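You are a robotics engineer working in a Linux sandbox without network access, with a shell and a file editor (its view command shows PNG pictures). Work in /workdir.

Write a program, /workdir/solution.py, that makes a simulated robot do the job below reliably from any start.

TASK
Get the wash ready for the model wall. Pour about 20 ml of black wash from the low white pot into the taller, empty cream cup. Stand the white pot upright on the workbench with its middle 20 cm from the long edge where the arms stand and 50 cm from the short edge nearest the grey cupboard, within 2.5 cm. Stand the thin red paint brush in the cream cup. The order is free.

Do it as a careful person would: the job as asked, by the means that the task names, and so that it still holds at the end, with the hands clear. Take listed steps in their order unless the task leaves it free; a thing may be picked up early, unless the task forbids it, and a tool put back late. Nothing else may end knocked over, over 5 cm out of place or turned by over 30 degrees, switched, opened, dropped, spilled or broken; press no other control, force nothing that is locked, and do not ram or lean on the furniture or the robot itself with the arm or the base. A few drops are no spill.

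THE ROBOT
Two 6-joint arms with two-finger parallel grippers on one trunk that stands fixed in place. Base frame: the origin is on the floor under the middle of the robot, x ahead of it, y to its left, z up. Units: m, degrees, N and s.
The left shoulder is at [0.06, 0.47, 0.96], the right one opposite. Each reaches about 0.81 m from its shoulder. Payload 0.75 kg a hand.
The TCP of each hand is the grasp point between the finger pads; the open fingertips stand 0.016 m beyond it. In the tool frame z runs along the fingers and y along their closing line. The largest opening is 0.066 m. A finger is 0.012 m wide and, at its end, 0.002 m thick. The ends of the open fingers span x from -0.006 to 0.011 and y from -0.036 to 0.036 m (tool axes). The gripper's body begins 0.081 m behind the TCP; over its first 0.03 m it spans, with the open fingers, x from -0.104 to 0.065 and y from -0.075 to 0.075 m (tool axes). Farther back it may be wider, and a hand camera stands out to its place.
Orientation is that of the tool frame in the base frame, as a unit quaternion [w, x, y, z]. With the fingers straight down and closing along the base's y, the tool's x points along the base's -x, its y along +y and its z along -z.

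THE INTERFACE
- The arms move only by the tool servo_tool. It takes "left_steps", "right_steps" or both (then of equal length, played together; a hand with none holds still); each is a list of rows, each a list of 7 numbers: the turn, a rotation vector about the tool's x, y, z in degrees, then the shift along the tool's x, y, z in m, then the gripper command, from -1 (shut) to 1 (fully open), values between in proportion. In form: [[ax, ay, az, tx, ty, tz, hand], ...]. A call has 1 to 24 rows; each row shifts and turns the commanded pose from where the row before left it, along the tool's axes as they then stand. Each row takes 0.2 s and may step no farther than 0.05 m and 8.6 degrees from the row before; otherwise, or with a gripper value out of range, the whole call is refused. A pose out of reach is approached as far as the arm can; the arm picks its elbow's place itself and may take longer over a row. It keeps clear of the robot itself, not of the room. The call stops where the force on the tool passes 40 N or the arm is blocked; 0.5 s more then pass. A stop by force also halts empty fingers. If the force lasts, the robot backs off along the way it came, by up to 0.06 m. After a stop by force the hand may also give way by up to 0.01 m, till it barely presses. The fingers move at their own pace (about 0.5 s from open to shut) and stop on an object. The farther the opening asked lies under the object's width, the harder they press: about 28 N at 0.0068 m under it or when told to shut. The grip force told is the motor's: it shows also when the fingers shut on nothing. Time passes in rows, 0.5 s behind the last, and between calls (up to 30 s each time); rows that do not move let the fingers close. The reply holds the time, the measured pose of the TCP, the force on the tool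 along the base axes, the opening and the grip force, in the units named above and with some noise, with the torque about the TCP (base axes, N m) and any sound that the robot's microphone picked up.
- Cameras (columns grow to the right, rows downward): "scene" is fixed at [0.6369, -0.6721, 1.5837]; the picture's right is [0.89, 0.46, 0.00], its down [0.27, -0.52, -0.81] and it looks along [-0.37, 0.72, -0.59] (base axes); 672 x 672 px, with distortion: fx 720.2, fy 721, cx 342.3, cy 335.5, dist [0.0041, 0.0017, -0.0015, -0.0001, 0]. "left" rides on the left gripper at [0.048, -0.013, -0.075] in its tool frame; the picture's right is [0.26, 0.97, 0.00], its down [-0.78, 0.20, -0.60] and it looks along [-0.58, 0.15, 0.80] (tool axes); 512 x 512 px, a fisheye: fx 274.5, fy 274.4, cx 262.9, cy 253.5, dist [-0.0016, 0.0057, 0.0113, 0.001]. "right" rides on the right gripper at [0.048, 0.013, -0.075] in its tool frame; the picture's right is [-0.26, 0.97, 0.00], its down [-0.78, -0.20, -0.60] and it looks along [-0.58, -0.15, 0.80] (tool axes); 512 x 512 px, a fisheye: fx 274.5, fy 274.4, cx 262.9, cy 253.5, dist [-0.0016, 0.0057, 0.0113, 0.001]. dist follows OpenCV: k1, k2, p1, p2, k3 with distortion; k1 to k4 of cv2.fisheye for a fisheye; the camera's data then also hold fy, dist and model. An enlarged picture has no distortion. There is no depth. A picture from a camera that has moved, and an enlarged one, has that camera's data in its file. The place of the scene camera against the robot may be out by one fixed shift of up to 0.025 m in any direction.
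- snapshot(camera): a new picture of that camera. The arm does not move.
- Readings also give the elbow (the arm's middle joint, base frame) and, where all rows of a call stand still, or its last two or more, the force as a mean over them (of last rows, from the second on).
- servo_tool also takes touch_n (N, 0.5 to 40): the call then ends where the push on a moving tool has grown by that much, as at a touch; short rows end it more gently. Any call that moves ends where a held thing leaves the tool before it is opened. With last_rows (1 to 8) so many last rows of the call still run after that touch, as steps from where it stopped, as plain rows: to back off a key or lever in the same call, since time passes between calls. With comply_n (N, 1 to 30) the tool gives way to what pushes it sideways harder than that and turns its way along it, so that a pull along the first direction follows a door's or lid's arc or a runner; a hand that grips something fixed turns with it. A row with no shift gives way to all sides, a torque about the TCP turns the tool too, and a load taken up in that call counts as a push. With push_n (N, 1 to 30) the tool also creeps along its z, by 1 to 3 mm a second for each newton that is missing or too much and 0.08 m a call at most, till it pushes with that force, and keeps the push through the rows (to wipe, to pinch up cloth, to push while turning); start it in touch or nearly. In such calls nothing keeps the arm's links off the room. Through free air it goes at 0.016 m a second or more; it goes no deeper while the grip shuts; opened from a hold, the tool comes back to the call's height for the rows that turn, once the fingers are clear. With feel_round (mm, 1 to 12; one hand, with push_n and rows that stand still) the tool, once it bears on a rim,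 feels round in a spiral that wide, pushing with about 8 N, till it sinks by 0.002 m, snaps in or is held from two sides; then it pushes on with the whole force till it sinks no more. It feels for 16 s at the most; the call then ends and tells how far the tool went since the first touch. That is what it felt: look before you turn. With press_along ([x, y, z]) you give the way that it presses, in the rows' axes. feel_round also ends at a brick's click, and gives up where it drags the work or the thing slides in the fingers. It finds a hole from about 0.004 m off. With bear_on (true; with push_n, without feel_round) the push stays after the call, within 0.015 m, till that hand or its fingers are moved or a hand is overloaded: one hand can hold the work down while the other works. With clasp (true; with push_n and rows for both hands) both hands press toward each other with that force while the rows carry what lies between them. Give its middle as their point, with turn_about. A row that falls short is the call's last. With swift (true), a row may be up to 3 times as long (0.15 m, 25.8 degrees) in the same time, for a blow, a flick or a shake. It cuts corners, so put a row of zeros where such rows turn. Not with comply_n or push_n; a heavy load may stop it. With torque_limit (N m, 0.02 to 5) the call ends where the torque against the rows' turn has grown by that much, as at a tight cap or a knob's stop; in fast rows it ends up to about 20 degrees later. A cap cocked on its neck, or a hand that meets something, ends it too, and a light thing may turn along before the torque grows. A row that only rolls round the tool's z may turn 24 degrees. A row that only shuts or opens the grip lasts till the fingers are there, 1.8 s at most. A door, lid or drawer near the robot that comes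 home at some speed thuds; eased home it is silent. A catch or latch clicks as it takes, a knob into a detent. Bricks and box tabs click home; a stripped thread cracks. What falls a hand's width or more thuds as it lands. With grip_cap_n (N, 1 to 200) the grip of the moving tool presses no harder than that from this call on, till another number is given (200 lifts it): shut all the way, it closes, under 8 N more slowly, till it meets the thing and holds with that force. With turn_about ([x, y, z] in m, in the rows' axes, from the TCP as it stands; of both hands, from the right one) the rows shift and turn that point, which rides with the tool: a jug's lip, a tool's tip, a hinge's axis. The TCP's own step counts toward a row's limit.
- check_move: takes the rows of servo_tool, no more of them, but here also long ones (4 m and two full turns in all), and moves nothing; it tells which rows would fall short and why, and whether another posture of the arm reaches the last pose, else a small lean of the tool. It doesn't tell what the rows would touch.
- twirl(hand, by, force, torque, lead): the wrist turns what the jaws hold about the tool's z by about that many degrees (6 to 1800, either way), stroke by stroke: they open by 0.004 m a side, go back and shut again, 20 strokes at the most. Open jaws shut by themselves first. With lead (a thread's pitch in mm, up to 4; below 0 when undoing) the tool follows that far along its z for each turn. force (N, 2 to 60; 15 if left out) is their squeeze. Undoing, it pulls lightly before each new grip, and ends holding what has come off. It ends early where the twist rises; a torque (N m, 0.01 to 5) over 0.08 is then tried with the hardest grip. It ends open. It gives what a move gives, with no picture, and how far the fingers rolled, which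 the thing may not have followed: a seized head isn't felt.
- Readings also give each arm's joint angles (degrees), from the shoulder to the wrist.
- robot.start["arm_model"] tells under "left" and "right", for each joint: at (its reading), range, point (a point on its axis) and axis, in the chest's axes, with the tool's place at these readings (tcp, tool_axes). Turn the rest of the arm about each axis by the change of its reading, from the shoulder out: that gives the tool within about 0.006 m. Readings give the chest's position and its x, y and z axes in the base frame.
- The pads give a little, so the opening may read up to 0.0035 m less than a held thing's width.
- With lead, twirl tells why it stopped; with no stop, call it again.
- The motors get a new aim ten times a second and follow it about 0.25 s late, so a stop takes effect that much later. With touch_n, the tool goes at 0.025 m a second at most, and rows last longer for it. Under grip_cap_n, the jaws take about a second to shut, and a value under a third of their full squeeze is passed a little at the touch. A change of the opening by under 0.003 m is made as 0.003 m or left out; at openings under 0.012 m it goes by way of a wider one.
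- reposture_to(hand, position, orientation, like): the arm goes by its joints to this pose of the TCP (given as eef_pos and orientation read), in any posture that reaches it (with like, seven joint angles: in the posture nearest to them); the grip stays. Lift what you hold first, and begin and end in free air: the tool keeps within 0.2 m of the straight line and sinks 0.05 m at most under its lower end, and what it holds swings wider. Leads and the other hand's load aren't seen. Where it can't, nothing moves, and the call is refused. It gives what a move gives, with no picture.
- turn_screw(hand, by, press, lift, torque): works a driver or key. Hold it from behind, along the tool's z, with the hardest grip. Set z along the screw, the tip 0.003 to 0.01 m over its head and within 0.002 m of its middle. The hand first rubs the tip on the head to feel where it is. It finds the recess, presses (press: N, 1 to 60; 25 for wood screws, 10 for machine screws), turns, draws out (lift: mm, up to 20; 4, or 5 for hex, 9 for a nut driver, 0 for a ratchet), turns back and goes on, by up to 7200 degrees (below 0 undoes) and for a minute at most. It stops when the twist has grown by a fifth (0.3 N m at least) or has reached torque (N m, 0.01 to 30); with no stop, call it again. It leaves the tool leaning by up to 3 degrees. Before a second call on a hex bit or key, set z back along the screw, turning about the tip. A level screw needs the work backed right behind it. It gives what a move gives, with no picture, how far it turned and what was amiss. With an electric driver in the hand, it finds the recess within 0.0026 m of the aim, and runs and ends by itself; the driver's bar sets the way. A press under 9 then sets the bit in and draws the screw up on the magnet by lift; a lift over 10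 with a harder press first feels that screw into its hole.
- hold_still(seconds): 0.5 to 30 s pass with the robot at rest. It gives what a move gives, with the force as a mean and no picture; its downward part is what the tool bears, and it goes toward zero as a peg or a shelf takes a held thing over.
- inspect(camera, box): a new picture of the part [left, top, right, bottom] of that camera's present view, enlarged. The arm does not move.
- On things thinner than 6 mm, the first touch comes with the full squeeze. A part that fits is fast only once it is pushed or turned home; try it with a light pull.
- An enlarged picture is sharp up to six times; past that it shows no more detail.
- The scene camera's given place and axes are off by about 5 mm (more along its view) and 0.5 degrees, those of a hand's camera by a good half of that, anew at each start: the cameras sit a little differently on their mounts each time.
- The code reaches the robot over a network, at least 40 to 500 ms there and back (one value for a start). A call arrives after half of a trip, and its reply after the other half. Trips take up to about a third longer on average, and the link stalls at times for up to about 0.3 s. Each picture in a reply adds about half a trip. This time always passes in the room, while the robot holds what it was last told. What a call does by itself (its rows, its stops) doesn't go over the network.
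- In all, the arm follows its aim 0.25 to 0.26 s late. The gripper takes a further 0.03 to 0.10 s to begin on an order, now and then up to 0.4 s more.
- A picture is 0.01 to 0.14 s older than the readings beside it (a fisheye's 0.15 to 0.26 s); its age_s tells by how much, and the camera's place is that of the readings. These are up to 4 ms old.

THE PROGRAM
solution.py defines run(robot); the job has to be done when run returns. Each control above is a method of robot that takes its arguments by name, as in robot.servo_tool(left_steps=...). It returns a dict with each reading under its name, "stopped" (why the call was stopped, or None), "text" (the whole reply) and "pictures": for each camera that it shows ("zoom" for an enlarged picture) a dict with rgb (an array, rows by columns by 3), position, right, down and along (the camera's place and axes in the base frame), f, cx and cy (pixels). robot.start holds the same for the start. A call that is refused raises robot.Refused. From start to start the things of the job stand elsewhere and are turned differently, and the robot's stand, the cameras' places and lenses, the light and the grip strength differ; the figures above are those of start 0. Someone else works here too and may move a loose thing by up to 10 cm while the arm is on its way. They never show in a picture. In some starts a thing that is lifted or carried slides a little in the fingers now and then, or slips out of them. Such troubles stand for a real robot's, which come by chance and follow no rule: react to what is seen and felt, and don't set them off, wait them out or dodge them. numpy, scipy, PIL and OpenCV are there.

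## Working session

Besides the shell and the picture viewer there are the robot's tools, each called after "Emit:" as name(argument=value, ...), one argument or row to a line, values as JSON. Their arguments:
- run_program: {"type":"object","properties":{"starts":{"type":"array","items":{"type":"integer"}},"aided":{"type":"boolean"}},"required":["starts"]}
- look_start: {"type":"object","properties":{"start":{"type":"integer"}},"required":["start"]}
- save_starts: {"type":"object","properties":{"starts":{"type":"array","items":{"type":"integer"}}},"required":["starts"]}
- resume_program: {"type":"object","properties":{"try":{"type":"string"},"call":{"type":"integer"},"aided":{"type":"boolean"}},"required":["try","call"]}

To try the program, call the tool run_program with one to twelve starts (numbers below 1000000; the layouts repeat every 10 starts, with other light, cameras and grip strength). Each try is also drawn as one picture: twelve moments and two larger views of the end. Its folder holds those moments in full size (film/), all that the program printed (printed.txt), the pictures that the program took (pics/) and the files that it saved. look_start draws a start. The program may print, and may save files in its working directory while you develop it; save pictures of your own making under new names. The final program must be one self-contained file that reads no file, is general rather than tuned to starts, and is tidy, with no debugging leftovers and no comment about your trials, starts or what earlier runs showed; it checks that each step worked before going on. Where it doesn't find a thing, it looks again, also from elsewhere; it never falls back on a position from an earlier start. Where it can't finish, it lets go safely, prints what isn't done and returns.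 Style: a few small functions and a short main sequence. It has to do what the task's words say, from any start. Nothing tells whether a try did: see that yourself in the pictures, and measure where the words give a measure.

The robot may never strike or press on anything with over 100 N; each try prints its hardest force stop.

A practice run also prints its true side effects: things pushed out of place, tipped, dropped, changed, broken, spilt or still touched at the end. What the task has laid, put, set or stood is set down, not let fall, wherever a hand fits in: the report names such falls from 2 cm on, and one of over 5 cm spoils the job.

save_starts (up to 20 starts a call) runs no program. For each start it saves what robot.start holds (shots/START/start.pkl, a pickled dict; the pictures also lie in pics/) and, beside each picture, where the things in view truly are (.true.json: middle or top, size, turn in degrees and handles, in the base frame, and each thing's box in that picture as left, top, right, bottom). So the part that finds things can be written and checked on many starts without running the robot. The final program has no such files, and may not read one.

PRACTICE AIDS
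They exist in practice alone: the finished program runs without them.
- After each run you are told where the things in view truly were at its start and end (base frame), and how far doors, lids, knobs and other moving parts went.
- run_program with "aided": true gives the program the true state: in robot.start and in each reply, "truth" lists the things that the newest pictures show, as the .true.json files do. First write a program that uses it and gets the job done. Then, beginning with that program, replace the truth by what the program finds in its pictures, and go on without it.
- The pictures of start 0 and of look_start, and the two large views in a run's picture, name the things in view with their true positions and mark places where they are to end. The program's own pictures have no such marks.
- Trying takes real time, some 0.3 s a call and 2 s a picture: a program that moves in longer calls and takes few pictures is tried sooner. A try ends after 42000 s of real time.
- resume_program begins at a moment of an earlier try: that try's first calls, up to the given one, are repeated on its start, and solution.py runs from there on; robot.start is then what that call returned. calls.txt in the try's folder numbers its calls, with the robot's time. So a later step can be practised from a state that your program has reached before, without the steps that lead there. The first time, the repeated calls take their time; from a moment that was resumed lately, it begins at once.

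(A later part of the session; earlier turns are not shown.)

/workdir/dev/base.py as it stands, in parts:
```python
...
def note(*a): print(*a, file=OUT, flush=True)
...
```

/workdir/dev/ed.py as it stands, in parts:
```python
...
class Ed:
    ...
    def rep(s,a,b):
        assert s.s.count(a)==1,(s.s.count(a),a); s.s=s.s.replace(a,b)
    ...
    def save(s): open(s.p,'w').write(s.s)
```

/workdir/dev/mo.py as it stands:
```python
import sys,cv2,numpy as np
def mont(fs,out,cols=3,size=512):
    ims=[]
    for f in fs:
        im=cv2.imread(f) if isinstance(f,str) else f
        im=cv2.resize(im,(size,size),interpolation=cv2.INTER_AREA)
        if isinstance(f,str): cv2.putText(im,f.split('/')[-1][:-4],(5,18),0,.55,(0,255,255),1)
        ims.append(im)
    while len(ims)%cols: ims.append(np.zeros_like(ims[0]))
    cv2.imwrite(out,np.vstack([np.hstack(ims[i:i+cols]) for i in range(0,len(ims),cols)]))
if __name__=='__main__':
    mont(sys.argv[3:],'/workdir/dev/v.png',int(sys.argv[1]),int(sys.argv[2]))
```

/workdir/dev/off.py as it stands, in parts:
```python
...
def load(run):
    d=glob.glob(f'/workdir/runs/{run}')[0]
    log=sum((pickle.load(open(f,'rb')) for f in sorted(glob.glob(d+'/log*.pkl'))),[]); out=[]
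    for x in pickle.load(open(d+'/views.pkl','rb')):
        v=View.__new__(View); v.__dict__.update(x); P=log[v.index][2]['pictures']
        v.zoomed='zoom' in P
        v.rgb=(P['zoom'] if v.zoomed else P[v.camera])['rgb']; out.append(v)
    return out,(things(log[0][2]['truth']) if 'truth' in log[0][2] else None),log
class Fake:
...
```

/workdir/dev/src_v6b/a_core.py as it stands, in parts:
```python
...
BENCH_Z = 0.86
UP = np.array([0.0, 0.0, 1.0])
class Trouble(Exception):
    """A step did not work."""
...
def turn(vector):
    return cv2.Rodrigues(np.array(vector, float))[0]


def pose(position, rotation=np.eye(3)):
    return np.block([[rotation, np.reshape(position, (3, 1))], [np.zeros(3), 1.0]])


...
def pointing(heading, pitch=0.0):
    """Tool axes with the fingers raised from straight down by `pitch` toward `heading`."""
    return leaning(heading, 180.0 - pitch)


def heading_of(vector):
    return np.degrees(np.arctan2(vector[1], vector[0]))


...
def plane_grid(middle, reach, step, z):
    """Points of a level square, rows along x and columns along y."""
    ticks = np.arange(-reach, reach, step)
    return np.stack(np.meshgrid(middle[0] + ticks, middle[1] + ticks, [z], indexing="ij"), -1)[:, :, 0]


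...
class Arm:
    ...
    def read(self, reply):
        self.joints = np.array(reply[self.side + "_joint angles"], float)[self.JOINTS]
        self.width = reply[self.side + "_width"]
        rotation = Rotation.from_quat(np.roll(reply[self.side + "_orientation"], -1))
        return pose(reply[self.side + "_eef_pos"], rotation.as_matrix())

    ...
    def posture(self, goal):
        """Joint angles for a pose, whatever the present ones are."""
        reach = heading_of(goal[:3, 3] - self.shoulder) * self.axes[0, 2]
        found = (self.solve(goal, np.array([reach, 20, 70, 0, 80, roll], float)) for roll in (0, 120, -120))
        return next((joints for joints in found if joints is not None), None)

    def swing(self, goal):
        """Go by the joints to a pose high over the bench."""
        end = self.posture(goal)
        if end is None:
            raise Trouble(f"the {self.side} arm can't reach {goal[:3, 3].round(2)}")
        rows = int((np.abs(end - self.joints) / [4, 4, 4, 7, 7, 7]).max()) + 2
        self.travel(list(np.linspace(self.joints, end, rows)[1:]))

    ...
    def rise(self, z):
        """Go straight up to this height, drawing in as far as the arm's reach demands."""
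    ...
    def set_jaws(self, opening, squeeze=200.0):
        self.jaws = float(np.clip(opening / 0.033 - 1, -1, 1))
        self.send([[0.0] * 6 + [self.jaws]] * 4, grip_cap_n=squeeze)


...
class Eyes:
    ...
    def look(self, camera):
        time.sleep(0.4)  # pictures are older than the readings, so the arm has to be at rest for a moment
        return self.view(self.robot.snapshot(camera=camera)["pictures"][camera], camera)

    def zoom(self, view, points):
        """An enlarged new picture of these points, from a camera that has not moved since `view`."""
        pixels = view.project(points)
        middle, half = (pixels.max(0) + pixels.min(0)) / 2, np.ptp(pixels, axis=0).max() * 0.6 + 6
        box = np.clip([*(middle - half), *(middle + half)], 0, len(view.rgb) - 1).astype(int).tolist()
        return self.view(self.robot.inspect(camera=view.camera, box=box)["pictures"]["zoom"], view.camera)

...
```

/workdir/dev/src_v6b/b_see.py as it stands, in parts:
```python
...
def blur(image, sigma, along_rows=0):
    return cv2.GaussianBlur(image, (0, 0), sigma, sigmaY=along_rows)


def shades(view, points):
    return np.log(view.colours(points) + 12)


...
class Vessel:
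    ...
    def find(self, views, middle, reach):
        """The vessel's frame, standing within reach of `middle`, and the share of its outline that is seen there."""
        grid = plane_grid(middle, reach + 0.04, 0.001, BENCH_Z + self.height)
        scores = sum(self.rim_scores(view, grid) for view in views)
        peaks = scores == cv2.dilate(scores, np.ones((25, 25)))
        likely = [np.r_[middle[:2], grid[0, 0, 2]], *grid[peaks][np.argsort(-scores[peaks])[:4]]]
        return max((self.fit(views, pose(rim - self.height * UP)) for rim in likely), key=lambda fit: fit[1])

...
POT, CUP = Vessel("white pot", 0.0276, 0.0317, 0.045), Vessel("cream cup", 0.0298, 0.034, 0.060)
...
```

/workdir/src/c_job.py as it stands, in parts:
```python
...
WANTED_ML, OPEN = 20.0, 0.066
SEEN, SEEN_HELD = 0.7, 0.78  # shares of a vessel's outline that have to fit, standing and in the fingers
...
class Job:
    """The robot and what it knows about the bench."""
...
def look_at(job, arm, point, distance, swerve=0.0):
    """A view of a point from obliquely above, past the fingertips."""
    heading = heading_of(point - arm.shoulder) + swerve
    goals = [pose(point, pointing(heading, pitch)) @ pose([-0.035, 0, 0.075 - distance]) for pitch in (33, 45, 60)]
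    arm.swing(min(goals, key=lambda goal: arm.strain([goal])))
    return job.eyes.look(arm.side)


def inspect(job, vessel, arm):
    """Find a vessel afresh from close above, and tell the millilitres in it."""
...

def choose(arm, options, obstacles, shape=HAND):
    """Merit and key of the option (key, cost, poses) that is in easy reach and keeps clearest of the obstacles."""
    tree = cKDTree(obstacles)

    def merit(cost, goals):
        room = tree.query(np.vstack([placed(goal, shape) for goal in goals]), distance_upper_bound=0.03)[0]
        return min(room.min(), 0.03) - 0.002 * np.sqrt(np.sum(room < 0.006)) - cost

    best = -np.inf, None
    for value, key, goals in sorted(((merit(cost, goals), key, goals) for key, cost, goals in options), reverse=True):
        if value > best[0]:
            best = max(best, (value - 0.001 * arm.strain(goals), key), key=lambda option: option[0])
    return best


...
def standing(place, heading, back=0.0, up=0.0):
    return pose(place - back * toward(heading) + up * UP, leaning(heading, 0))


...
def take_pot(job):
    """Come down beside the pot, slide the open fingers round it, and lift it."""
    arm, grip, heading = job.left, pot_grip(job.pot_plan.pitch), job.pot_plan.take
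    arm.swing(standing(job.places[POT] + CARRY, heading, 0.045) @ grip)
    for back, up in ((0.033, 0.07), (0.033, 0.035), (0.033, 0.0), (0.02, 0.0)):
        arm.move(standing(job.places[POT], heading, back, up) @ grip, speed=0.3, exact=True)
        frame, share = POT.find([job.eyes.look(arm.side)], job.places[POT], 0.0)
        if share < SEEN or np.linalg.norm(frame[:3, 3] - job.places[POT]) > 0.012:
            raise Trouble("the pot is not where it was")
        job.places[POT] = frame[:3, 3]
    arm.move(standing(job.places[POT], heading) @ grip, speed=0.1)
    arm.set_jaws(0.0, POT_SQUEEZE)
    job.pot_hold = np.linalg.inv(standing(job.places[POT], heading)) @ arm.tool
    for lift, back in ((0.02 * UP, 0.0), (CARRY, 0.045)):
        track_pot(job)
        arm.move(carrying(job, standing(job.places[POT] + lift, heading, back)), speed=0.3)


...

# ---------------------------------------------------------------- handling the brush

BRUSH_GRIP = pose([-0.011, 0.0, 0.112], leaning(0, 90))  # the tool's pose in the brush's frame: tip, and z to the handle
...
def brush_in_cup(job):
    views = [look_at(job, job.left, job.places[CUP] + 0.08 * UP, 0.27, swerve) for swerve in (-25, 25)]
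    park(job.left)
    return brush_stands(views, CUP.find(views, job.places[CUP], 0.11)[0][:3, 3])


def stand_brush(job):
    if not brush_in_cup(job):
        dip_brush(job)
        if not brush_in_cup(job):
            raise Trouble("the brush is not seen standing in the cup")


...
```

```bash
cd /workdir; cat src/b_see.py
```

```text
# ---------------------------------------------------------------- the bench

def blur(image, sigma, along_rows=0):
    return cv2.GaussianBlur(image, (0, 0), sigma, sigmaY=along_rows)


def shades(view, points):
    return np.log(view.colours(points) + 12)


def bench_edge(views, axis, low, high):
    """Normal and offset of the straight line across a base axis that lies at the same place in most views."""
    grid, ridges = plane_grid((0.55, 0.55), 0.45, 0.0015, BENCH_Z), []
    for view in views:
        smooth = blur(shades(view, grid), *np.roll([4.0, 0.8], axis))
        across, along = np.roll(np.linalg.norm(np.gradient(smooth, axis=(0, 1)), axis=-1), axis, 0)
        crest = (across > np.roll(across, 1, axis)) & (across > np.roll(across, -1, axis))
        ridges.append(grid[crest & (across > 0.025 + 4 * along) & view.sees(grid)])
    offsets, normals = np.arange(low, high, 0.0015), [toward(90 * axis + yaw) for yaw in np.arange(-6, 6.1, 0.25)]
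    votes = np.array([[np.histogram(ridge @ normal, offsets)[0] for ridge in ridges] for normal in normals], float)
    votes = np.sqrt(gaussian_filter1d(votes, 1.0)).sum(1)
    votes -= gaussian_filter1d(votes, 8.0)
    best, place = np.unravel_index(votes.argmax(), votes.shape)
    return normals[best][:2], offsets[place:place + 2].mean()


def find_spot(views):
    """The place for the pot: 20 cm from the edge at the arms, 50 cm from the edge at the cupboard on their left."""
    (ahead, front), (leftward, end) = bench_edge(views, 0, 0.15, 0.5), bench_edge(views, 1, 0.4, 0.95)
    if abs(ahead @ leftward) > 0.04:
        raise Trouble("the bench's edges were not found")
    return np.r_[np.linalg.solve([ahead, leftward], [front + 0.20, end - 0.50]), BENCH_Z]


def find_clutter(views):
    """Points that fill what stands on the bench, up to the height at which the views agree on its texture."""
    floor, heights, agreement = plane_grid((0.56, 0.16), 0.32, 0.002, BENCH_Z), np.arange(0, 0.125, 0.005), []
    for height in heights:
        textures = []
        for view in views:
            shade = shades(view, floor + height * UP).mean(-1)
            shade = blur(shade, 0.7) - blur(shade, 2.5)
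            textures.append(shade / np.sqrt(blur(shade ** 2, 2.5) + 1e-4) * view.sees(floor + height * UP))
        agreement.append(blur(np.sum(textures, 0) ** 2 - np.sum(np.square(textures), 0), 2.5))
    sure = np.max(agreement, 0) > np.maximum(agreement[0], 0) + 12
    tops = heights[cv2.medianBlur((np.argmax(agreement, 0) * sure).astype(np.uint8), 7)]
    return np.vstack([floor[tops >= height][::2] + height * UP for height in heights[4:]])


# ---------------------------------------------------------------- pot and cup

CLEAR_EDGE = 4.0  # change of colour in 0.2 mm from which an edge counts in full


def edge_planes(view, points, reach, lighter):
    """Normals of the planes through the camera that graze the edges near some points' outline, and their clearness.

    With `lighter`, edges count for more where the inside of the outline is the lighter side."""
    rays = points - view.position
    middle = rays.mean(0)
    axes = np.linalg.svd([middle])[2][1:]
    flat = rays @ axes.T * (middle @ middle / (rays @ middle))[:, None]
    hull = cv2.convexHull(flat.astype(np.float32))[:, 0]
    length = np.cumsum(np.linalg.norm(hull - np.roll(hull, 1, 0), axis=1))
    spots = np.transpose([np.interp(np.arange(90) / 90, length / length[-1], side, period=1) for side in hull.T])
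    along = unit(np.roll(spots, -1, 0) - np.roll(spots, 1, 0))
    offsets = np.arange(-reach, reach, 0.0002)
    probes = middle + (spots[:, None] + offsets[:, None] * (along[:, None, ::-1] * [1, -1])) @ axes
    change = np.gradient(blur(view.colours(view.position + probes), 1.5, 0.7), axis=1)
    strength = np.linalg.norm(change, axis=-1) - lighter * change.mean(-1)
    found = np.arange(90), (strength * (1 - 0.5 * (offsets / reach) ** 2)).argmax(1)
    normals, seen = unit(np.cross(probes[found], along @ axes)), view.sees(view.position + probes[found])
    return (normals * -np.sign(normals @ middle)[:, None])[seen], np.minimum(strength[found] / CLEAR_EDGE, 1.0)[seen]


class Vessel:
    """A thin-walled pot that widens upward; its frame sits in the middle of its underside."""

    WALL, FLOOR = 0.002, 0.002

    def __init__(self, name, foot, rim, height):
        self.name, self.foot, self.rim, self.height = name, foot, rim, height
        self.shape = np.vstack([self.ring(0.001), self.ring(height)])
        self.mouth = self.ring(height, self.WALL / 2)

    def radius(self, height):
        return self.foot + (self.rim - self.foot) * height / self.height

    def ring(self, height, inset=0.0):
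        angles = np.radians(np.arange(0, 360, 5))
        return (self.radius(height) - inset) * np.c_[np.cos(angles), np.sin(angles), 0 * angles] + height * UP

    def fit(self, views, frame, doubt=(0.01, 0.01, 0.001, 0, 0, 0), reaches=(0.004, 0.003, 0.003)):
        """The frame, within `doubt` of the given one, whose outline fits the views, and the share that fits."""
        outlines = [self.shape, self.mouth] if any(doubt[3:]) else [self.shape]  # the mouth tells the tilt
        step = np.zeros(6)
        for reach in reaches:
            guess = nudged(frame, step * doubt)
            planes = [(view.position, shape, *edge_planes(view, placed(guess, shape), reach, shape is self.shape))
                      for view, shape in product(views, outlines)]

            def misses(move):
                moved = nudged(frame, move * doubt)
                return np.concatenate([((placed(moved, shape) - eye) @ normals.T).max(0) / 0.001
                                       for eye, shape, normals, _ in planes])

            step = least_squares(lambda move: np.r_[np.arcsinh(3 * misses(move)) / 3, move], step).x
        clearness = np.concatenate([plane[-1] for plane in planes])
        return nudged(frame, step * doubt), clearness @ (np.abs(misses(step)) < 0.7) / (90 * len(planes))

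    def rim_scores(self, view, grid):
        """How well the edges round each point of a grid at the rim's height follow the rim's circle."""
        down, right = np.gradient(blur(shades(view, grid).mean(-1), 1.0))
        doubled = (down + 1j * right) ** 2 / (down ** 2 + right ** 2 + 0.0004) * view.sees(grid)
        spokes = np.arange(-40, 41)[:, None] + 1j * np.arange(-40, 41)
        band = np.exp(-(np.abs(spokes) - 1000 * self.rim + 0.5) ** 2 / 2)
        return fftconvolve(doubled, band / band.sum() * np.exp(-2j * np.angle(spokes)), "same").real

    def find(self, views, middle, reach):
        """The vessel's frame, standing within reach of `middle`, and the share of its outline that is seen there."""
        grid = plane_grid(middle, reach + 0.04, 0.001, BENCH_Z + self.height)
        scores = sum(self.rim_scores(view, grid) for view in views)
        peaks = scores == cv2.dilate(scores, np.ones((25, 25)))
        likely = [np.r_[middle[:2], grid[0, 0, 2]], *grid[peaks][np.argsort(-scores[peaks])[:4]]]
        return max((self.fit(views, pose(rim - self.height * UP)) for rim in likely), key=lambda fit: fit[1])

    def find_held(self, view, expected):
        """Like `find`, for a vessel that may have slid or swung between the fingers."""
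        fits = []
        for down, tilt, ahead in product((0, 0.007, -0.007, 0.014, -0.014), (0, 10, -10, 22, -22), (0, 0.008, -0.008)):
            guess = expected @ pose([ahead, 0, self.height - down], leaning(0, tilt)) @ pose(-self.height * UP)
            fits.append(self.fit([view], guess, (0.004, 0.004, 0.004, 0.1, 0.1, 0), (0.004, 0.003, 0.002, 0.002)))
            if fits[-1][1] > 0.87:
                break
        return max(fits, key=lambda fit: fit[1])

    def content(self, view, frame):
        """Millilitres in the standing vessel, from the height at which its far wall turns dark."""
        heights = np.arange(-0.002, 0.036, 0.0001)
        wall = np.array([self.ring(height, self.WALL) for height in heights])
        rays = placed(np.linalg.inv(frame), view.position) - wall[0]
        way_out = wall[0] + rays * (self.height - heights[0]) / rays[:, 2:]
        far = np.sort(np.argsort(np.linalg.norm(way_out[:, :2], axis=1))[:22])
        light = blur(shades(view, placed(frame, wall[:, far])).mean(-1), 0.01, 3.0)
        if np.median(light[-80:]) - np.median(light[:40]) < 0.5:
            return 0.0
        # Drops cling above the level and glints lie below it: the edge is the one with the darkest wall under it.
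        under = np.cumsum(light, 0) / np.arange(1, len(light) + 1)[:, None]
        edge = np.gradient(np.maximum(light, under + 0.05), axis=0) * np.exp(5 * (under.min(0) - under))
        return self.volume(np.percentile(heights[40 + edge[40:].argmax(0)], [25, 50, 75]).mean())

    def volume(self, level, tilt=0.0):
        """Millilitres under a surface that meets the lower side of the tilted wall at `level`."""
        heights = np.linspace(self.FLOOR, level, 200)
        radii = self.radius(heights) - self.WALL
        dry = np.clip((radii[-1] - (level - heights) / np.tan(np.radians(tilt + 1e-6))) / radii, -1, 1)
        return 1e6 * (level - self.FLOOR) * np.mean(radii ** 2 * (np.arccos(dry) - dry * np.sqrt(1 - dry ** 2)))

    def tilt_for(self, kept):
        """The tilt at which the vessel just keeps so many millilitres."""
        return brentq(lambda tilt: self.volume(self.height, tilt) - max(kept, 0.5), 0.0, 89.0)


POT, CUP = Vessel("white pot", 0.0276, 0.0317, 0.045), Vessel("cream cup", 0.0298, 0.034, 0.060)


# ---------------------------------------------------------------- the brush

Brush = namedtuple("Brush", "tip along handle")  # the bristles' tip, the way from there up the handle, the handle's length
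BRUSH_HEAD, BRUSH_HANDLE, BRUSH_Z = 0.056, 0.1235, BENCH_Z + 0.007


def is_red(view, points):
    red, green, blue = np.moveaxis(shades(view, points), -1, 0)
    return (red - np.maximum(green, blue) - 0.7 * np.abs(green - blue) > 0.4) & view.sees(points)


def find_brush(view, grid, handle_side=np.zeros(3)):
    """The brush whose thin red handle lies in the plane of a millimetre grid; None if none is seen."""
    red = cv2.morphologyEx(is_red(view, grid).astype(np.uint8), cv2.MORPH_CLOSE, np.ones((5, 5)))
    _, labels, stats, _ = cv2.connectedComponentsWithStats(red)
    for label in np.argsort(-stats[:, 4])[1:8]:
        points = grid[labels == label]
        for _ in range(3):  # take in the pieces that a finger or a highlight cuts off
            middle = points.mean(0)
            along = np.linalg.eigh((points - middle).T @ (points - middle))[1][:, 2]
            offsets = grid[red > 0] - middle
            in_line = (np.linalg.norm(np.cross(offsets, along), axis=1) < 0.006) & (np.abs(offsets @ along) < 0.078)
            points = grid[red > 0][in_line | (labels[red > 0] == label)]
        places, breadth = (points - middle) @ along, np.linalg.norm(np.cross(points - middle, along), axis=1)
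        if len(points) < 450 or not 0.1 < np.ptp(places) < 0.15 or np.percentile(breadth, 95) > 0.007:
            continue
        ends = middle + np.percentile(places, [0.5, 99.5])[:, None] * along
        beyond = shades(view, ends[:, None] + np.outer([-1, 1], np.linspace(0.035, 0.05, 8))[..., None] * along)
        # The handle is thicker toward the bristles, and these are dark.
        taper = np.mean(places ** 3) / places.std() ** 3
        flipped = int(5 * taper + beyond[1].mean() - beyond[0].mean() + 10 * along @ handle_side < 0)
        along = -along if flipped else along
        return Brush(ends[flipped] - BRUSH_HEAD * along, along, np.linalg.norm(ends[1] - ends[0]))
    return None


def brush_stands(views, cup):
    """Whether all the views show the red handle rising from the cup's floor over its rim."""
    ways = np.array([leaning(*angles)[:, 2] for angles in product(range(0, 360, 2), range(20, 52, 2))])
    rests = cup + CUP.height * UP + (CUP.rim - 0.007) * unit(ways * [1, 1, 0])
    lines = rests[:, None] + np.linspace(0.0, 0.08, 40)[:, None] * ways[:, None]
    return np.min([is_red(view, lines).mean(1) for view in views], 0).max() > 0.6
```

```bash
cd /workdir; cat dev/exp1.py; for d in runs/032_*; do echo "== $d"; grep "^EXP" $d/notes.txt | cut -c5-200 | head -14; done; cat dev/trace.py; cat dev/build.sh; ls *.md notes* 2>/dev/null
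```

```text
# ---- experiment: stand the brush by friction, tip away from the wall (aided, for measuring)
EXP = dict(a=0.01)
def _T(job):
    T = job.robot.log[-1][2]["truth"]; T = {t["name"]: t for t in (T if isinstance(T, list) else T["things"])}
    return T.get("red paint brush"), T.get("mixing cup")
def _state(job):
    b, c = _T(job)
    if not b or not c: return "?"
    m = (np.array(b["centre"]) - c["centre"]) * 1000
    return "%d,%d,%d y%d t%d" % (*m.round(), b["yaw"], round(1000 * b["foot_top_z"][1] - 860))
def dipping(cup, hold, heading, psi):
    a = EXP["a"]; th = np.degrees(np.arctan2(0.025 - a, 0.055))
    forward, side = th * np.cos(np.radians(psi)), th * np.sin(np.radians(psi))
    upright, leant = (Rotation.from_euler("ZYX", [heading, forward, lean], degrees=True).as_matrix() for lean in (0, side))
    frames = [pose(cup + up * UP - 0.03 * upright[:, 2] * [1, 1, 0], upright) for up in (0.125, 0.08, 0.03)]
    release = pose(cup + 0.005 * UP + a * unit(leant[:, 2] * [1, 1, 0]), leant) @ hold
    clear = release @ pose([0, 0, -0.055])
    return [frame @ hold for frame in frames] + [release, clear, shifted(clear, 0.1 * UP)]
def plan_dip(job, arm, cup, hold, *start):
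    reach = heading_of(cup - arm.shoulder)
    options = [(way, 2e-4 * abs(way[0] - reach) + 5e-4 * abs(abs(way[1]) - EXP["psi"]), [*start, *dipping(cup, hold, *way)])
               for way in product(reach + np.arange(-40, 41, 5), range(-150, 181, 30))]
    bench = plane_grid(cup, 0.3, 0.008, BENCH_Z).reshape(-1, 3)
    way = choose(arm, options, np.vstack([bench, job.clutter, cup + CUP.shape, job.places[POT] + POT.shape]))[1]
    if way is None:
        raise Trouble("no way")
    return way
def dip_brush(job):
    rng = np.random.default_rng(int(job.robot.start["pictures"]["scene"]["rgb"].sum()))
    trials = list(zip(rng.permutation([0.0, 0.005, 0.010, 0.015]), rng.permutation([0, 0, 90, 60])))
    EXP["a"], EXP["psi"] = trials[0]
    brush = seek_brush(job)
    arm, twist = plan_pick(job, brush)
    watcher = job.left if arm is job.right else job.right
    take_brush(job, arm, brush, twist)
    cup, hold = job.places[CUP], BRUSH_GRIP
    look_at(job, watcher, cup + 0.08 * UP, 0.27)
    arm.swing(dipping(cup, hold, *plan_dip(job, arm, cup, hold))[0])
    cup, hold = track_brush(job, arm, watcher)
    try:
      for n, (EXP["a"], EXP["psi"]) in enumerate(trials):
        way = plan_dip(job, arm, cup, hold, arm.tool)
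        arm.move(*dipping(cup, hold, *way)[n > 0:2], speed=0.5, exact=True)
        cup, hold = track_brush(job, arm, watcher)
        dipped, release, clear, above = dipping(cup, hold, *way)[2:]
        arm.move(dipped, speed=0.3)
        for share in (0.4, 0.7, 1.0):
            arm.move(nudged(dipped, share * gap(dipped, release)), speed=0.25)
        job.eyes.look(watcher.side)
        b, c = _T(job); out = [_state(job)]
        offset = placed(arm.tool @ np.linalg.inv(hold), [0, 0, 0.09]) - b["centre"]
        want = 1000 * (placed(release @ np.linalg.inv(hold), [0, 0, 0.09]) - cup - 0.03 * UP)
        arm.set_jaws(0.014); out.append(_state(job))
        arm.set_jaws(0.05); out.append(_state(job))
        arm.move(clear, speed=0.5)
        job.robot.hold_still(seconds=6); job.eyes.look(watcher.side); out.append(_state(job))
        note("EXP a%d h%d psi%d want %s: " % (EXP["a"] * 1000, *way, want.round()), " | ".join(out))
        if n == len(trials) - 1: break
        b, c = _T(job); th = np.degrees(np.arccos(min(1, (b["centre"][2] - 0.8632) / 0.09)))
        if b["centre"][2] > 0.94: th = np.degrees(np.arctan2(0.026 - EXP["a"], 0.056))
        axis = leaning(b["yaw"] + 180, th)[:, 2]
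        z = toward(way[0]); z = unit(z - 0.6 * (z @ axis) * axis); y = unit(np.cross(axis, z))
        grip = pose(np.array(b["centre"]) + offset + 0.022 * axis - 0.008 * z, np.c_[np.cross(y, z), y, z])
        arm.move(grip @ pose([0, 0, -0.05]), speed=0.6); arm.move(grip, speed=0.4, exact=True)
        arm.set_jaws(0.0); check_brush_held(arm)
        hold = np.linalg.inv(pose(np.array(b["centre"]) + offset - 0.09 * axis, np.c_[np.cross(y, axis), y, axis])) @ arm.tool
        arm.move(shifted(arm.tool, 0.012 * UP + 0.01 * axis), pose(cup + 0.03 * UP, leaning(way[0], 5)) @ hold, pose(cup + 0.08 * UP, leaning(way[0], 5)) @ hold, speed=0.5)
    except (Trouble, TypeError) as e:
        note("EXP ended", e); arm.set_jaws(0.05)
    park(arm)
def stand_brush(job):
    dip_brush(job)
== runs/032_start102
a15 h44 psi-60 want [-8. 30. 64.]:  -5,29,67 y-80 t186 | -3,34,41 y-88 t142 | -3,34,41 y-88 t142 | -3,34,41 y-88 t142
ended the right arm can't reach [0.43 0.22 0.95]
== runs/032_start103
a10 h81 psi0 want [ 5. 33. 62.]:  6,33,61 y-98 t179 | 3,34,40 y-96 t140 | 3,34,40 y-96 t140 | 3,34,40 y-96 t140
a0 h76 psi60 want [36. 10. 57.]:  37,9,58 y-164 t172 | 30,18,41 y-151 t140 | 30,18,41 y-151 t140 | 30,18,41 y-151 t140
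a5 h96 psi0 want [-4. 36. 60.]:  -1,37,59 y-83 t175 | -1,35,41 y-83 t142 | -1,35,41 y-83 t142 | -1,35,41 y-83 t142
a15 h71 psi90 want [ 29. -10.  64.]:  31,-10,66 y164 t185 | 33,-11,61 y165 t180 | 37,-12,53 y165 t164 | 17,-30,41 y126 t141
== runs/032_start104
a15 h78 psi0 want [ 6. 30. 64.]:  9,31,66 y-102 t185 | 9,33,41 y-102 t140 | 9,33,40 y-103 t140 | 9,33,40 y-106 t140
a0 h77 psi-60 want [-28.  24.  57.]:  -22,24,60 y-41 t174 | -21,27,40 y-52 t140 | -21,27,40 y-52 t140 | -21,27,40 y-52 t140
ended the right arm can't reach [0.33 0.16 0.96]
== runs/032_start105
a15 h77 psi0 want [ 7. 30. 64.]:  11,29,64 y-103 t183 | 10,32,41 y-102 t140 | 10,32,41 y-102 t140 | 9,32,41 y-102 t140
a10 h72 psi30 want [25. 22. 62.]:  28,22,62 y-136 t180 | 22,26,41 y-126 t140 | 22,26,41 y-126 t140 | 22,26,41 y-126 t140
a5 h72 psi60 want [35.  7. 60.]:  36,7,60 y-169 t176 | 31,15,41 y-156 t141 | 31,15,41 y-156 t141 | 31,15,41 y-156 t141
a0 h87 psi0 want [ 2. 37. 57.]:  4,37,58 y-94 t172 | 3,34,40 y-96 t140 | 3,34,40 y-96 t140 | 3,34,40 y-96 t140
== runs/032_start107
a15 h71 psi0 want [10. 30. 64.]:  12,30,63 y-106 t182 | 14,32,41 y-108 t141 | 14,32,41 y-108 t141 | 14,32,41 y-108 t141
a10 h71 psi0 want [11. 32. 62.]:  16,31,63 y-106 t181 | 14,32,41 y-108 t141 | 14,32,41 y-108 t141 | 14,32,41 y-108 t141
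ended the right arm can't reach [0.39 0.15 0.99]
== runs/032_start109
a5 h75 psi0 want [ 9. 35. 60.]:  10,32,58 y-106 t173 | 12,33,41 y-107 t141 | 12,32,40 y-109 t140 | 13,32,40 y-111 t140
a0 h70 psi60 want [37.  6. 57.]:  38,3,56 y-172 t170 | 33,10,40 y-163 t140 | 33,10,40 y-163 t140 | 33,10,40 y-163 t140
a15 h64 psi60 want [31.  2. 64.]:  32,0,62 y-177 t182 | 35,0,61 y-176 t179 | 35,-1,41 y-177 t141 | 35,-1,41 y-177 t141
a10 h88 psi-30 want [-16.  29.  62.]:  -14,25,60 y-63 t178 | -10,33,40 y-71 t140 | -10,33,40 y-71 t140 | -10,33,40 y-71 t140


# ---- development harness (not part of the solution)
import pickle, time as _time, traceback
_OUT = open("notes.txt", "w")
def note(*a):
    with np.printoptions(suppress=True, precision=4, linewidth=200):
        print(*a, file=_OUT, flush=True)
class _Rec:
    def __init__(s, robot):
        s.r, s.start, s.Refused, s.log, s.clock = robot, robot.start, robot.Refused, [("start", {}, robot.start)], 0
    def __getattr__(s, name):
        def call(**kw):
            r = getattr(s.r, name)(**kw); s.log.append((name, kw, r))
            s.clock = r.get("clock", s.clock)
            if r.get("stopped"): note("STOP", len(s.log) - 1, r["stopped"])
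            extra = [k for k in r if k not in s.start and "allow a turn" not in k and "mean force" not in k and "stopped in" not in k and name == "servo_tool"]
            if extra: note("EXTRA", len(s.log) - 1, {k: r[k] for k in extra})
            return r
        return call
_follow = Arm.follow
def _f(self, path, **o):
    ok = _follow(self, path, **o)
    m = gap(self.true_chain(path[-1])[0], self.tool)
    note(" mv", len(self.robot.log) - 1, self.side, self.robot.clock, self.tool[:3, 3].round(3), "err", (m[:3] * 1000).round(1), np.degrees(m[3:]).round(1), "q", self.joints.round(0), "dq", (self.joints - path[-1]).round(1), "w", self.width)
    return ok
Arm.follow = _f
_VIEWS = []
_view = Eyes.view
def _v(self, data, camera):
    v = _view(self, data, camera); v.index = len(self.robot.log) - 1
    v.tool = self.arms[camera].tool if camera in self.arms else None
    _VIEWS.append(v)
    return v
Eyes.view = _v
_run = run
def run(robot):
    rec = _Rec(robot)
    try:
        _run(rec)
    except Exception:
        note(traceback.format_exc()); raise
    finally:
        [pickle.dump(rec.log[i:i + 50], open("log%02d.pkl" % (i // 50), "wb")) for i in range(0, len(rec.log), 50)]
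        pickle.dump([{k: x for k, x in v.__dict__.items() if k not in ("rgb", "rates")} for v in _VIEWS], open("views.pkl", "wb"))
def _wrap(name, show):
    f = globals()[name]
    def g(*a, **k):
        t = _time.process_time(); note(">", name)
        try: r = f(*a, **k)
        except Trouble as e: note("TROUBLE", name, e); raise
        note("<", name, "%.1fs" % (_time.process_time() - t), show(r, *a)); return r
    g.__name__ = name; globals()[name] = g
def _pot(job):
    f = job.left.tool @ np.linalg.inv(job.pot_hold)
    return job.pot_hold[:3, 3] * 1000, Rotation.from_matrix(job.pot_hold[:3, :3] @ pointing(0).T).as_rotvec(degrees=True).round(1), "tilt", round(np.degrees(np.arccos(f[2, 2])), 1)
_SUM = []
_wrap("find_spot", lambda r, *a: r); _wrap("find_clutter", lambda r, *a: (np.save("clutter.npy", r), len(r)))
_wrap("survey", lambda r, job: (list(job.places.values()), job.eyes.errors))
_wrap("inspect", lambda r, job, v, a: (v.name, r, job.places[v], print(v.name[-3:], round(r, 1), end="; ")))
_wrap("plan_pot", lambda r, job, t: (np.array(r), np.array(t))); _wrap("choose", lambda r, *a: r)
_wrap("track_pot", lambda r, job: (*_pot(job), r)); _wrap("cup_stays", lambda r, *a: r)
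_wrap("find_brush", lambda r, *a: r); _wrap("track_brush", lambda r, *a: (r[0], gap(BRUSH_GRIP, r[1]))); _wrap("brush_stands", lambda r, *a: r)
_fit = Vessel.fit
def _ft(self, views, *a, **k):
    r = _fit(self, views, *a, **k)
    if r[1] > .6: note("   fit", self.name, views[0].index, r[0][:3, 3], round(r[1], 2))
    return r
Vessel.fit = _ft

_JOB = []
_ji = Job.__init__
Job.__init__ = lambda s, r: (_ji(s, r), _JOB.append(s))[0]
_mv = Arm.move
def _m(self, *g, **k):
    if k.get("speed") == 3.0 and _JOB:
        job = _JOB[0]; f = self.tool @ np.linalg.inv(job.pot_hold)
        z = job.eyes.zoom(job.eyes.look("left"), placed(f, POT.shape)); z.pot = f
        note("READY", z.index, _pot(job))
    return _mv(self, *g, **k)
Arm.move = _m
#!/bin/sh
cd /workdir; if [ "$1" = final ]; then cat src/*.py > solution.py; else cat src/*.py $1 dev/trace.py > solution.py; fi; python3 -m pyflakes solution.py 2>/dev/null; wc -l solution.py
```

```bash
cd /workdir; diff dev/src_v5/a_core.py src/a_core.py; diff dev/src_v5/b_see.py src/b_see.py; diff dev/src_v5/c_job.py src/c_job.py; cat dev/ed.py; cat dev/off.py; for s in 102 105; do grep "^EXP" runs/035_start$s/notes.txt | cut -c5-120 | head -30; done
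```

```text
277a278
> Dip = namedtuple("Dip", "high low dipped on_rim release clear above")
331c332
<     return 0.002 < arm.width < 0.012
---
>     return 0.0005 < arm.width < 0.012
358c359
<     """Tool poses that bring the bristles over the cup, dip them, lean the brush toward the rim, and draw back."""
---
>     """Tool poses that bring the bristles over the cup, dip them, lean the brush on the rim, let it go and draw back."""
361c362,364
<     release = pose(cup + 0.008 * UP - 0.03 * leant[:, 2] * [1, 1, 0], leant) @ hold
---
>     lean = leant[:, 2] * [1, 1, 0]
>     on_rim = pose(cup + CUP.height * UP + (CUP.rim + 0.008) * unit(lean) - 0.05 * leant[:, 2], leant) @ hold
>     release = pose(cup + 0.008 * UP - 0.03 * lean, leant) @ hold
363c366
<     return [frame @ hold for frame in frames] + [release, clear, shifted(clear, 0.1 * UP)]
---
>     return Dip(*(frame @ hold for frame in frames), on_rim, release, clear, shifted(clear, 0.1 * UP))
377a381,393
> def wash_ripples(job, view):
>     """Whether the wash in the cup looks different from one picture to the next."""
>     cup = job.places[CUP]
>     grid = plane_grid(cup, 0.028, 0.0004, BENCH_Z + CUP.height)
>     first, second = (blur(shades(job.eyes.zoom(view, cup + CUP.mouth), grid).mean(-1), 1.2) for _ in range(2))
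>     change = (second - first)[np.linalg.norm((grid - cup)[..., :2], axis=-1) < 0.028]
>     return np.mean(np.abs(change - np.median(change)) > 0.15) > 0.01
> 
> 
> def settle_wash(job, arm, watcher, dip):
>     pass
> 
> 
388c404
<     arm.swing(dipping(cup, hold, *plan_dip(job, arm, cup, hold))[0])
---
>     arm.swing(dipping(cup, hold, *plan_dip(job, arm, cup, hold)).high)
392,393c408,409
<     dipped, release, clear, above = dipping(*track_brush(job, arm, watcher), *way)[2:]
<     arm.move(dipped, speed=0.3, exact=True)
---
>     dip = dipping(*track_brush(job, arm, watcher), *way)
>     arm.move(dip.dipped, speed=0.3, exact=True)
395c411,412
<         arm.move(nudged(dipped, share * gap(dipped, release)), speed=0.25)
---
>         arm.move(nudged(dip.dipped, share * gap(dip.dipped, dip.release)), speed=0.25)
>     settle_wash(job, arm, watcher, dip)
398c415
<     arm.move(clear, above, speed=0.3)
---
>     arm.move(dip.clear, dip.above, speed=0.3)
import re
class Ed:
    def __init__(s,p): s.p='/workdir/src/'+p; s.s=open(s.p).read()
    def rep(s,a,b):
        assert s.s.count(a)==1,(s.s.count(a),a); s.s=s.s.replace(a,b)
    def func(s,name,new):
        m=re.search(r'^def %s\(.*?(?=^\n\n|\Z)'%name,s.s,re.S|re.M); s.s=s.s[:m.start()]+new.lstrip('\n')+s.s[m.end():]
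    def meth(s,name,new):
        ms=list(re.finditer(r'^    def %s\(.*?(?=^\n    (?:def |@)|^\n\n|\Z)'%name,s.s,re.S|re.M)); assert len(ms)==1,name
        m=ms[0]; s.s=s.s[:m.start()]+new.lstrip('\n')+s.s[m.end()+(not new):]
    def save(s): open(s.p,'w').write(s.s)
import pickle,glob,os,sys,numpy as np,cv2
np.set_printoptions(suppress=True,precision=4,linewidth=200)
for _f in sorted(glob.glob('/workdir/src/*.py')): exec(compile(open(_f).read(),_f,'exec'))
sys.path.insert(0,'/workdir/dev')
from mo import mont
def things(T):
    return {t['name']:t for t in (T if isinstance(T,list) else T['things'])}
def load(run):
    d=glob.glob(f'/workdir/runs/{run}')[0]
    log=sum((pickle.load(open(f,'rb')) for f in sorted(glob.glob(d+'/log*.pkl'))),[]); out=[]
    for x in pickle.load(open(d+'/views.pkl','rb')):
        v=View.__new__(View); v.__dict__.update(x); P=log[v.index][2]['pictures']
        v.zoomed='zoom' in P
        v.rgb=(P['zoom'] if v.zoomed else P[v.camera])['rgb']; out.append(v)
    return out,(things(log[0][2]['truth']) if 'truth' in log[0][2] else None),log
class Fake:
    class Refused(Exception): pass
    def __init__(s,log): s.log=log; s.i=0; s.start=log[0][2]
    def __getattr__(s,n):
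        def c(**k):
            s.i+=1; assert s.log[s.i][0]==n,(s.i,n,s.log[s.i][0]); return s.log[s.i][2]
        return c
def show(ims,cols=4,size=400): mont([np.ascontiguousarray(i[...,::-1]).astype(np.uint8) if i.ndim==3 else cv2.cvtColor(i,cv2.COLOR_GRAY2BGR) for i in ims],'/workdir/dev/v.png',cols,size)
def over(v,ves,frame,extra=None,size=400,pad=.7):
    px=v.project(placed(frame,ves.shape)); m=(px.max(0)+px.min(0))/2; h=np.ptp(px,axis=0).max()*pad; k=size/2/h
    im=cv2.warpAffine(v.rgb,np.array([[k,0,(h-m[0])*k],[0,k,(h-m[1])*k]]),(size,size),flags=cv2.INTER_CUBIC)
    f=lambda p:((p-m+h)*k)
    for p in np.vstack([cv2.convexHull(f(px).astype(np.float32))[:,0],f(px[-72:])]): cv2.circle(im,tuple((p*4).astype(int).tolist()),4,(255,0,0),-1,16,2)
    if extra is not None:
        for p in f(v.project(extra)): cv2.circle(im,tuple((p*4).astype(int).tolist()),4,(0,255,0),-1,16,2)
    return im
LEAK 186 5 -12,32,41 y-63 c448,172,-75
dry 169 16 -19,28,41 y-52 c352,97,-19
held w0.0 -16,30,41 to -12
dry 188 16 -21,38,31 y-55 c347,104,-18
held w0.0 -17,30,41 to -24
dry 207 16 -19,40,30 y-60 c350,107,-18
```

```bash
cd /workdir; mkdir -p dev/src_v6c; cp src/*.py dev/src_v6c/; cp dev/src_v5/c_job.py src/c_job.py
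python3 - <<'EOF'
exec(open('/workdir/dev/ed.py').read()); e=Ed('c_job.py')
e.rep("return 0.002 < arm.width < 0.012","return 0.0005 < arm.width < 0.012")
e.save()
EOF
mkdir -p dev/src_v5b; cp src/*.py dev/src_v5b/
python3 - <<'EOF'
exec(open('/workdir/dev/ed.py').read()); e=Ed('c_job.py')
e.rep('''def choose(arm, options''','''def confirm(job, vessel, arm):
    """See from where the hand is that a vessel has not been moved, and refine its place."""
    frame, share = vessel.find([job.eyes.look(arm.side)], job.places[vessel], 0.0)
    if share < SEEN or np.linalg.norm(frame[:3, 3] - job.places[vessel]) > 0.012:
        raise Trouble(f"the {vessel.name} is not where it was")
    job.places[vessel] = frame[:3, 3]


def choose(arm, options''')
e.rep('''        frame, share = POT.find([job.eyes.look(arm.side)], job.places[POT], 0.0)
        if share < SEEN or np.linalg.norm(frame[:3, 3] - job.places[POT]) > 0.012:
            raise Trouble("the pot is not where it was")
        job.places[POT] = frame[:3, 3]
''','''        confirm(job, POT, arm)
''')
e.rep('''# ---------------------------------------------------------------- handling the brush
''','''# ---------------------------------------------------------------- settling the wash

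def wash_ripples(job, arm):
    """Whether the wash in the cup looks different from one picture to the next."""
    cup, view = job.places[CUP], job.eyes.look(arm.side)
    grid = plane_grid(cup, 0.028, 0.0004, BENCH_Z + CUP.height)
    first, second = (blur(shades(job.eyes.zoom(view, cup + CUP.mouth), grid).mean(-1), 1.2) for _ in range(2))
    change = (second - first)[np.linalg.norm((grid - cup)[..., :2], axis=-1) < 0.028]
    return np.mean(np.abs(change - np.median(change)) > 0.15) > 0.01


def on_cup_wall(job, heading, up=0.0, tilt=0.0):
    """The tool's pose astride the cup's wall, with the cup tipped over the opposite edge of its foot."""
    edge = standing(job.places[CUP], heading, up=up) @ pose([0, -CUP.foot, 0], turn([np.radians(tilt), 0, 0]))
    slope = turn([(CUP.foot - CUP.rim) / CUP.height, 0, 0])
    return edge @ pose([0, CUP.foot + CUP.rim - CUP.WALL / 2, CUP.height - 0.002], slope @ pointing(0))


def rock_cup(job, arm):
    """Pinch the cup's wall, tip the cup a little without lifting it, and ease it back."""
    reach = heading_of(job.places[CUP] - arm.shoulder)
    options = [(heading, 1e-4 * abs(heading - reach), [on_cup_wall(job, heading, *way) for way in ((0.12, 0), (0, 0), (0, 14))])
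               for heading in reach + np.arange(-90, 91, 15)]
    heading = choose(arm, options, np.vstack([job.clutter, job.places[POT] + POT.shape]))[1]
    if heading is None:
        raise Trouble("the cup is out of reach")
    arm.swing(on_cup_wall(job, heading, 0.12))
    for up in (0.08, 0.035):
        arm.move(on_cup_wall(job, heading, up), speed=0.4, exact=True)
        confirm(job, CUP, arm)
    arm.set_jaws(0.024)
    arm.move(on_cup_wall(job, heading), speed=0.2, exact=True)
    arm.set_jaws(0.0, 10.0)
    try:
        arm.move(on_cup_wall(job, heading, 0.002, 14), speed=0.3)
        job.robot.hold_still(seconds=4.0)
        arm.move(on_cup_wall(job, heading), speed=0.2)
    finally:
        arm.set_jaws(0.024)
    arm.rise(1.02)
    arm.set_jaws(OPEN)


def settle_wash(job):
    """Rock the cup till its wash lies still, so that it stays in when the brush is stood in it."""
    inspect(job, CUP, job.left)
    for _ in range(2):
        if not wash_ripples(job, job.left):
            return
        rock_cup(job, job.left)
        inspect(job, CUP, job.left)


# ---------------------------------------------------------------- handling the brush
''')
e.rep('''    if not brush_in_cup(job):
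        dip_brush(job)
''','''    if not brush_in_cup(job):
        settle_wash(job)
        dip_brush(job)
''')
e.save()
EOF
cat > dev/exp6.py <<'EOF'


# ---- experiment: ripple counts round the rocking of the cup (aided, for measuring)
def _state(job):
    for name, kw, r in job.robot.log[::-1]:
        if "truth" in r: break
    else: return ""
    T = r["truth"]; c = {t["name"]: t for t in (T if isinstance(T, list) else T["things"])}.get("mixing cup")
    if not c: return "?"
    return "t%s c%d,%d,%d,%d" % (c.get("tilt"), *np.round(np.array(c["centre"]) * 1000), c["yaw"])
def _ripple(job):
    cup, view = job.places[CUP], job.eyes.look("left")
    grid = plane_grid(cup, 0.028, 0.0004, BENCH_Z + 0.06); mask = np.linalg.norm((grid - cup)[..., :2], axis=-1) < 0.028
    a, b = (blur(shades(job.eyes.zoom(view, cup + CUP.mouth), grid).mean(-1), 1.2) for _ in range(2))
    d = (b - a)[mask]
    return int((np.abs(d - np.median(d)) > 0.15).sum())
def wash_ripples(job, arm):
    r = _ripple(job); note("EXP look", r, _ripple(job), _state(job), job.robot.clock); return r > 154
_rock = rock_cup
def rock_cup(job, arm):
    move, jaws = arm.move, arm.set_jaws
    def m(*g, **k):
        if k == dict(speed=0.2): note("EXP held", _ripple(job), _state(job))
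        move(*g, **k)
        if "exact" not in k: note("EXP moved", _ripple(job), _state(job), "w", arm.width)
    def j(*a):
        jaws(*a)
        if a[0] == 0: note("EXP pinched", _ripple(job), _state(job), "w", arm.width)
    arm.move, arm.set_jaws = m, j
    try: _rock(job, arm)
    finally: del arm.move, arm.set_jaws
_dip = dip_brush
def dip_brush(job):
    _dip(job)
    look_at(job, job.left, job.places[CUP] + 0.08 * UP, 0.27); note("EXP end", _ripple(job), _state(job))
EOF
dev/build.sh dev/exp6.py
```

```text
1227 solution.py
```

```bash
cd /workdir; cat > dev/t66.py <<'EOF'
exec(open('/workdir/dev/off.py').read())
import time as _t
for s in (100,101,102,103,105,107,108,109):
    views,T,log=load(f'036_start{s}')
    job=Job(Fake(log)); job.clutter=np.load(f'runs/036_start{s}/clutter.npy')
    for ves,n in ((CUP,'mixing cup'),):
        job.places[ves]=np.r_[T[n]['centre'][:2],BENCH_Z]
    top=[t for t in T.values() if 'top' in t and 'bench' in t['name']][0]['top']
    job.places[POT]=np.array([top[0]-.2,top[1]+.34,BENCH_Z])
    job.clutter=job.clutter[np.linalg.norm((job.clutter-job.places[CUP])[:,:2],axis=1)>.048]
    pot0=[t for n,t in T.items() if 'pot' in n and 'wash' in n]
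    if pot0: job.clutter=job.clutter[np.linalg.norm((job.clutter-pot0[0]['centre'])[:,:2],axis=1)>.046]
    arm=job.left; t=_t.time()
    reach = heading_of(job.places[CUP] - arm.shoulder)
    options = [(heading, 1e-4 * abs(heading - reach), [on_cup_wall(job, heading, *way) for way in ((0.12, 0), (0, 0), (0, 14))]) for heading in reach + np.arange(-90, 91, 15)]
    r=choose(arm, options, np.vstack([job.clutter, job.places[POT] + POT.shape]))
    print(s,job.places[CUP],round(reach),r,on_cup_wall(job,r[1])[:3,3],on_cup_wall(job,r[1],0.002,14)[:3,3],arm.posture(on_cup_wall(job,r[1])).round(),round(_t.time()-t,1))
EOF
OMP_NUM_THREADS=1 python3 dev/t66.py
```

```text
100 [0.386 0.222 0.86 ] -37 (np.float64(0.023466775093198295), np.float64(-37.2726929555237)) [0.406  0.2483 0.918 ] [0.3964 0.2356 0.9335] [31. 15. 98.  4. 68. -8.] 0.0
101 [0.411 0.202 0.86 ] -37 (np.float64(0.03), np.float64(-37.352606476279306)) [0.431  0.2282 0.918 ] [0.4214 0.2156 0.9335] [31. 21. 89.  4. 71. -8.] 0.0
102 [0.448 0.172 0.86 ] -38 (np.float64(0.028499999999999998), np.float64(-22.518616282764484)) [0.4606 0.2025 0.918 ] [0.4546 0.1878 0.9335] [32. 27. 78.  4. 74.  8.] 0.1
103 [0.342 0.175 0.86 ] -46 (np.float64(0.03), np.float64(-46.290674419995696)) [0.3659 0.1978 0.918 ] [0.3544 0.1868 0.9335] [40. 15. 98.  4. 68. -8.] 0.0
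105 [0.352 0.097 0.86 ] -52 (np.float64(0.03), np.float64(-51.92856348929482)) [0.378  0.1173 0.918 ] [0.3655 0.1075 0.9335] [46. 27. 79.  4. 74. -7.] 0.1
107 [0.384 0.125 0.86 ] -47 (np.float64(0.03), np.float64(-46.79846916290695)) [0.4081 0.1476 0.918 ] [0.3965 0.1367 0.9335] [41. 27. 80.  4. 74. -7.] 0.0
108 [0.412 0.217 0.86 ] -36 (np.float64(0.02238521140578687), np.float64(-35.71742264279928)) [0.4313 0.2438 0.918 ] [0.422  0.2309 0.9335] [30. 19. 91.  4. 70. -8.] 0.1
109 [0.399 0.13  0.86 ] -45 (np.float64(0.03), np.float64(-45.09283444146655)) [0.4224 0.1533 0.918 ] [0.4111 0.1421 0.9335] [40. 28. 77.  4. 75. -7.] 0.0
```

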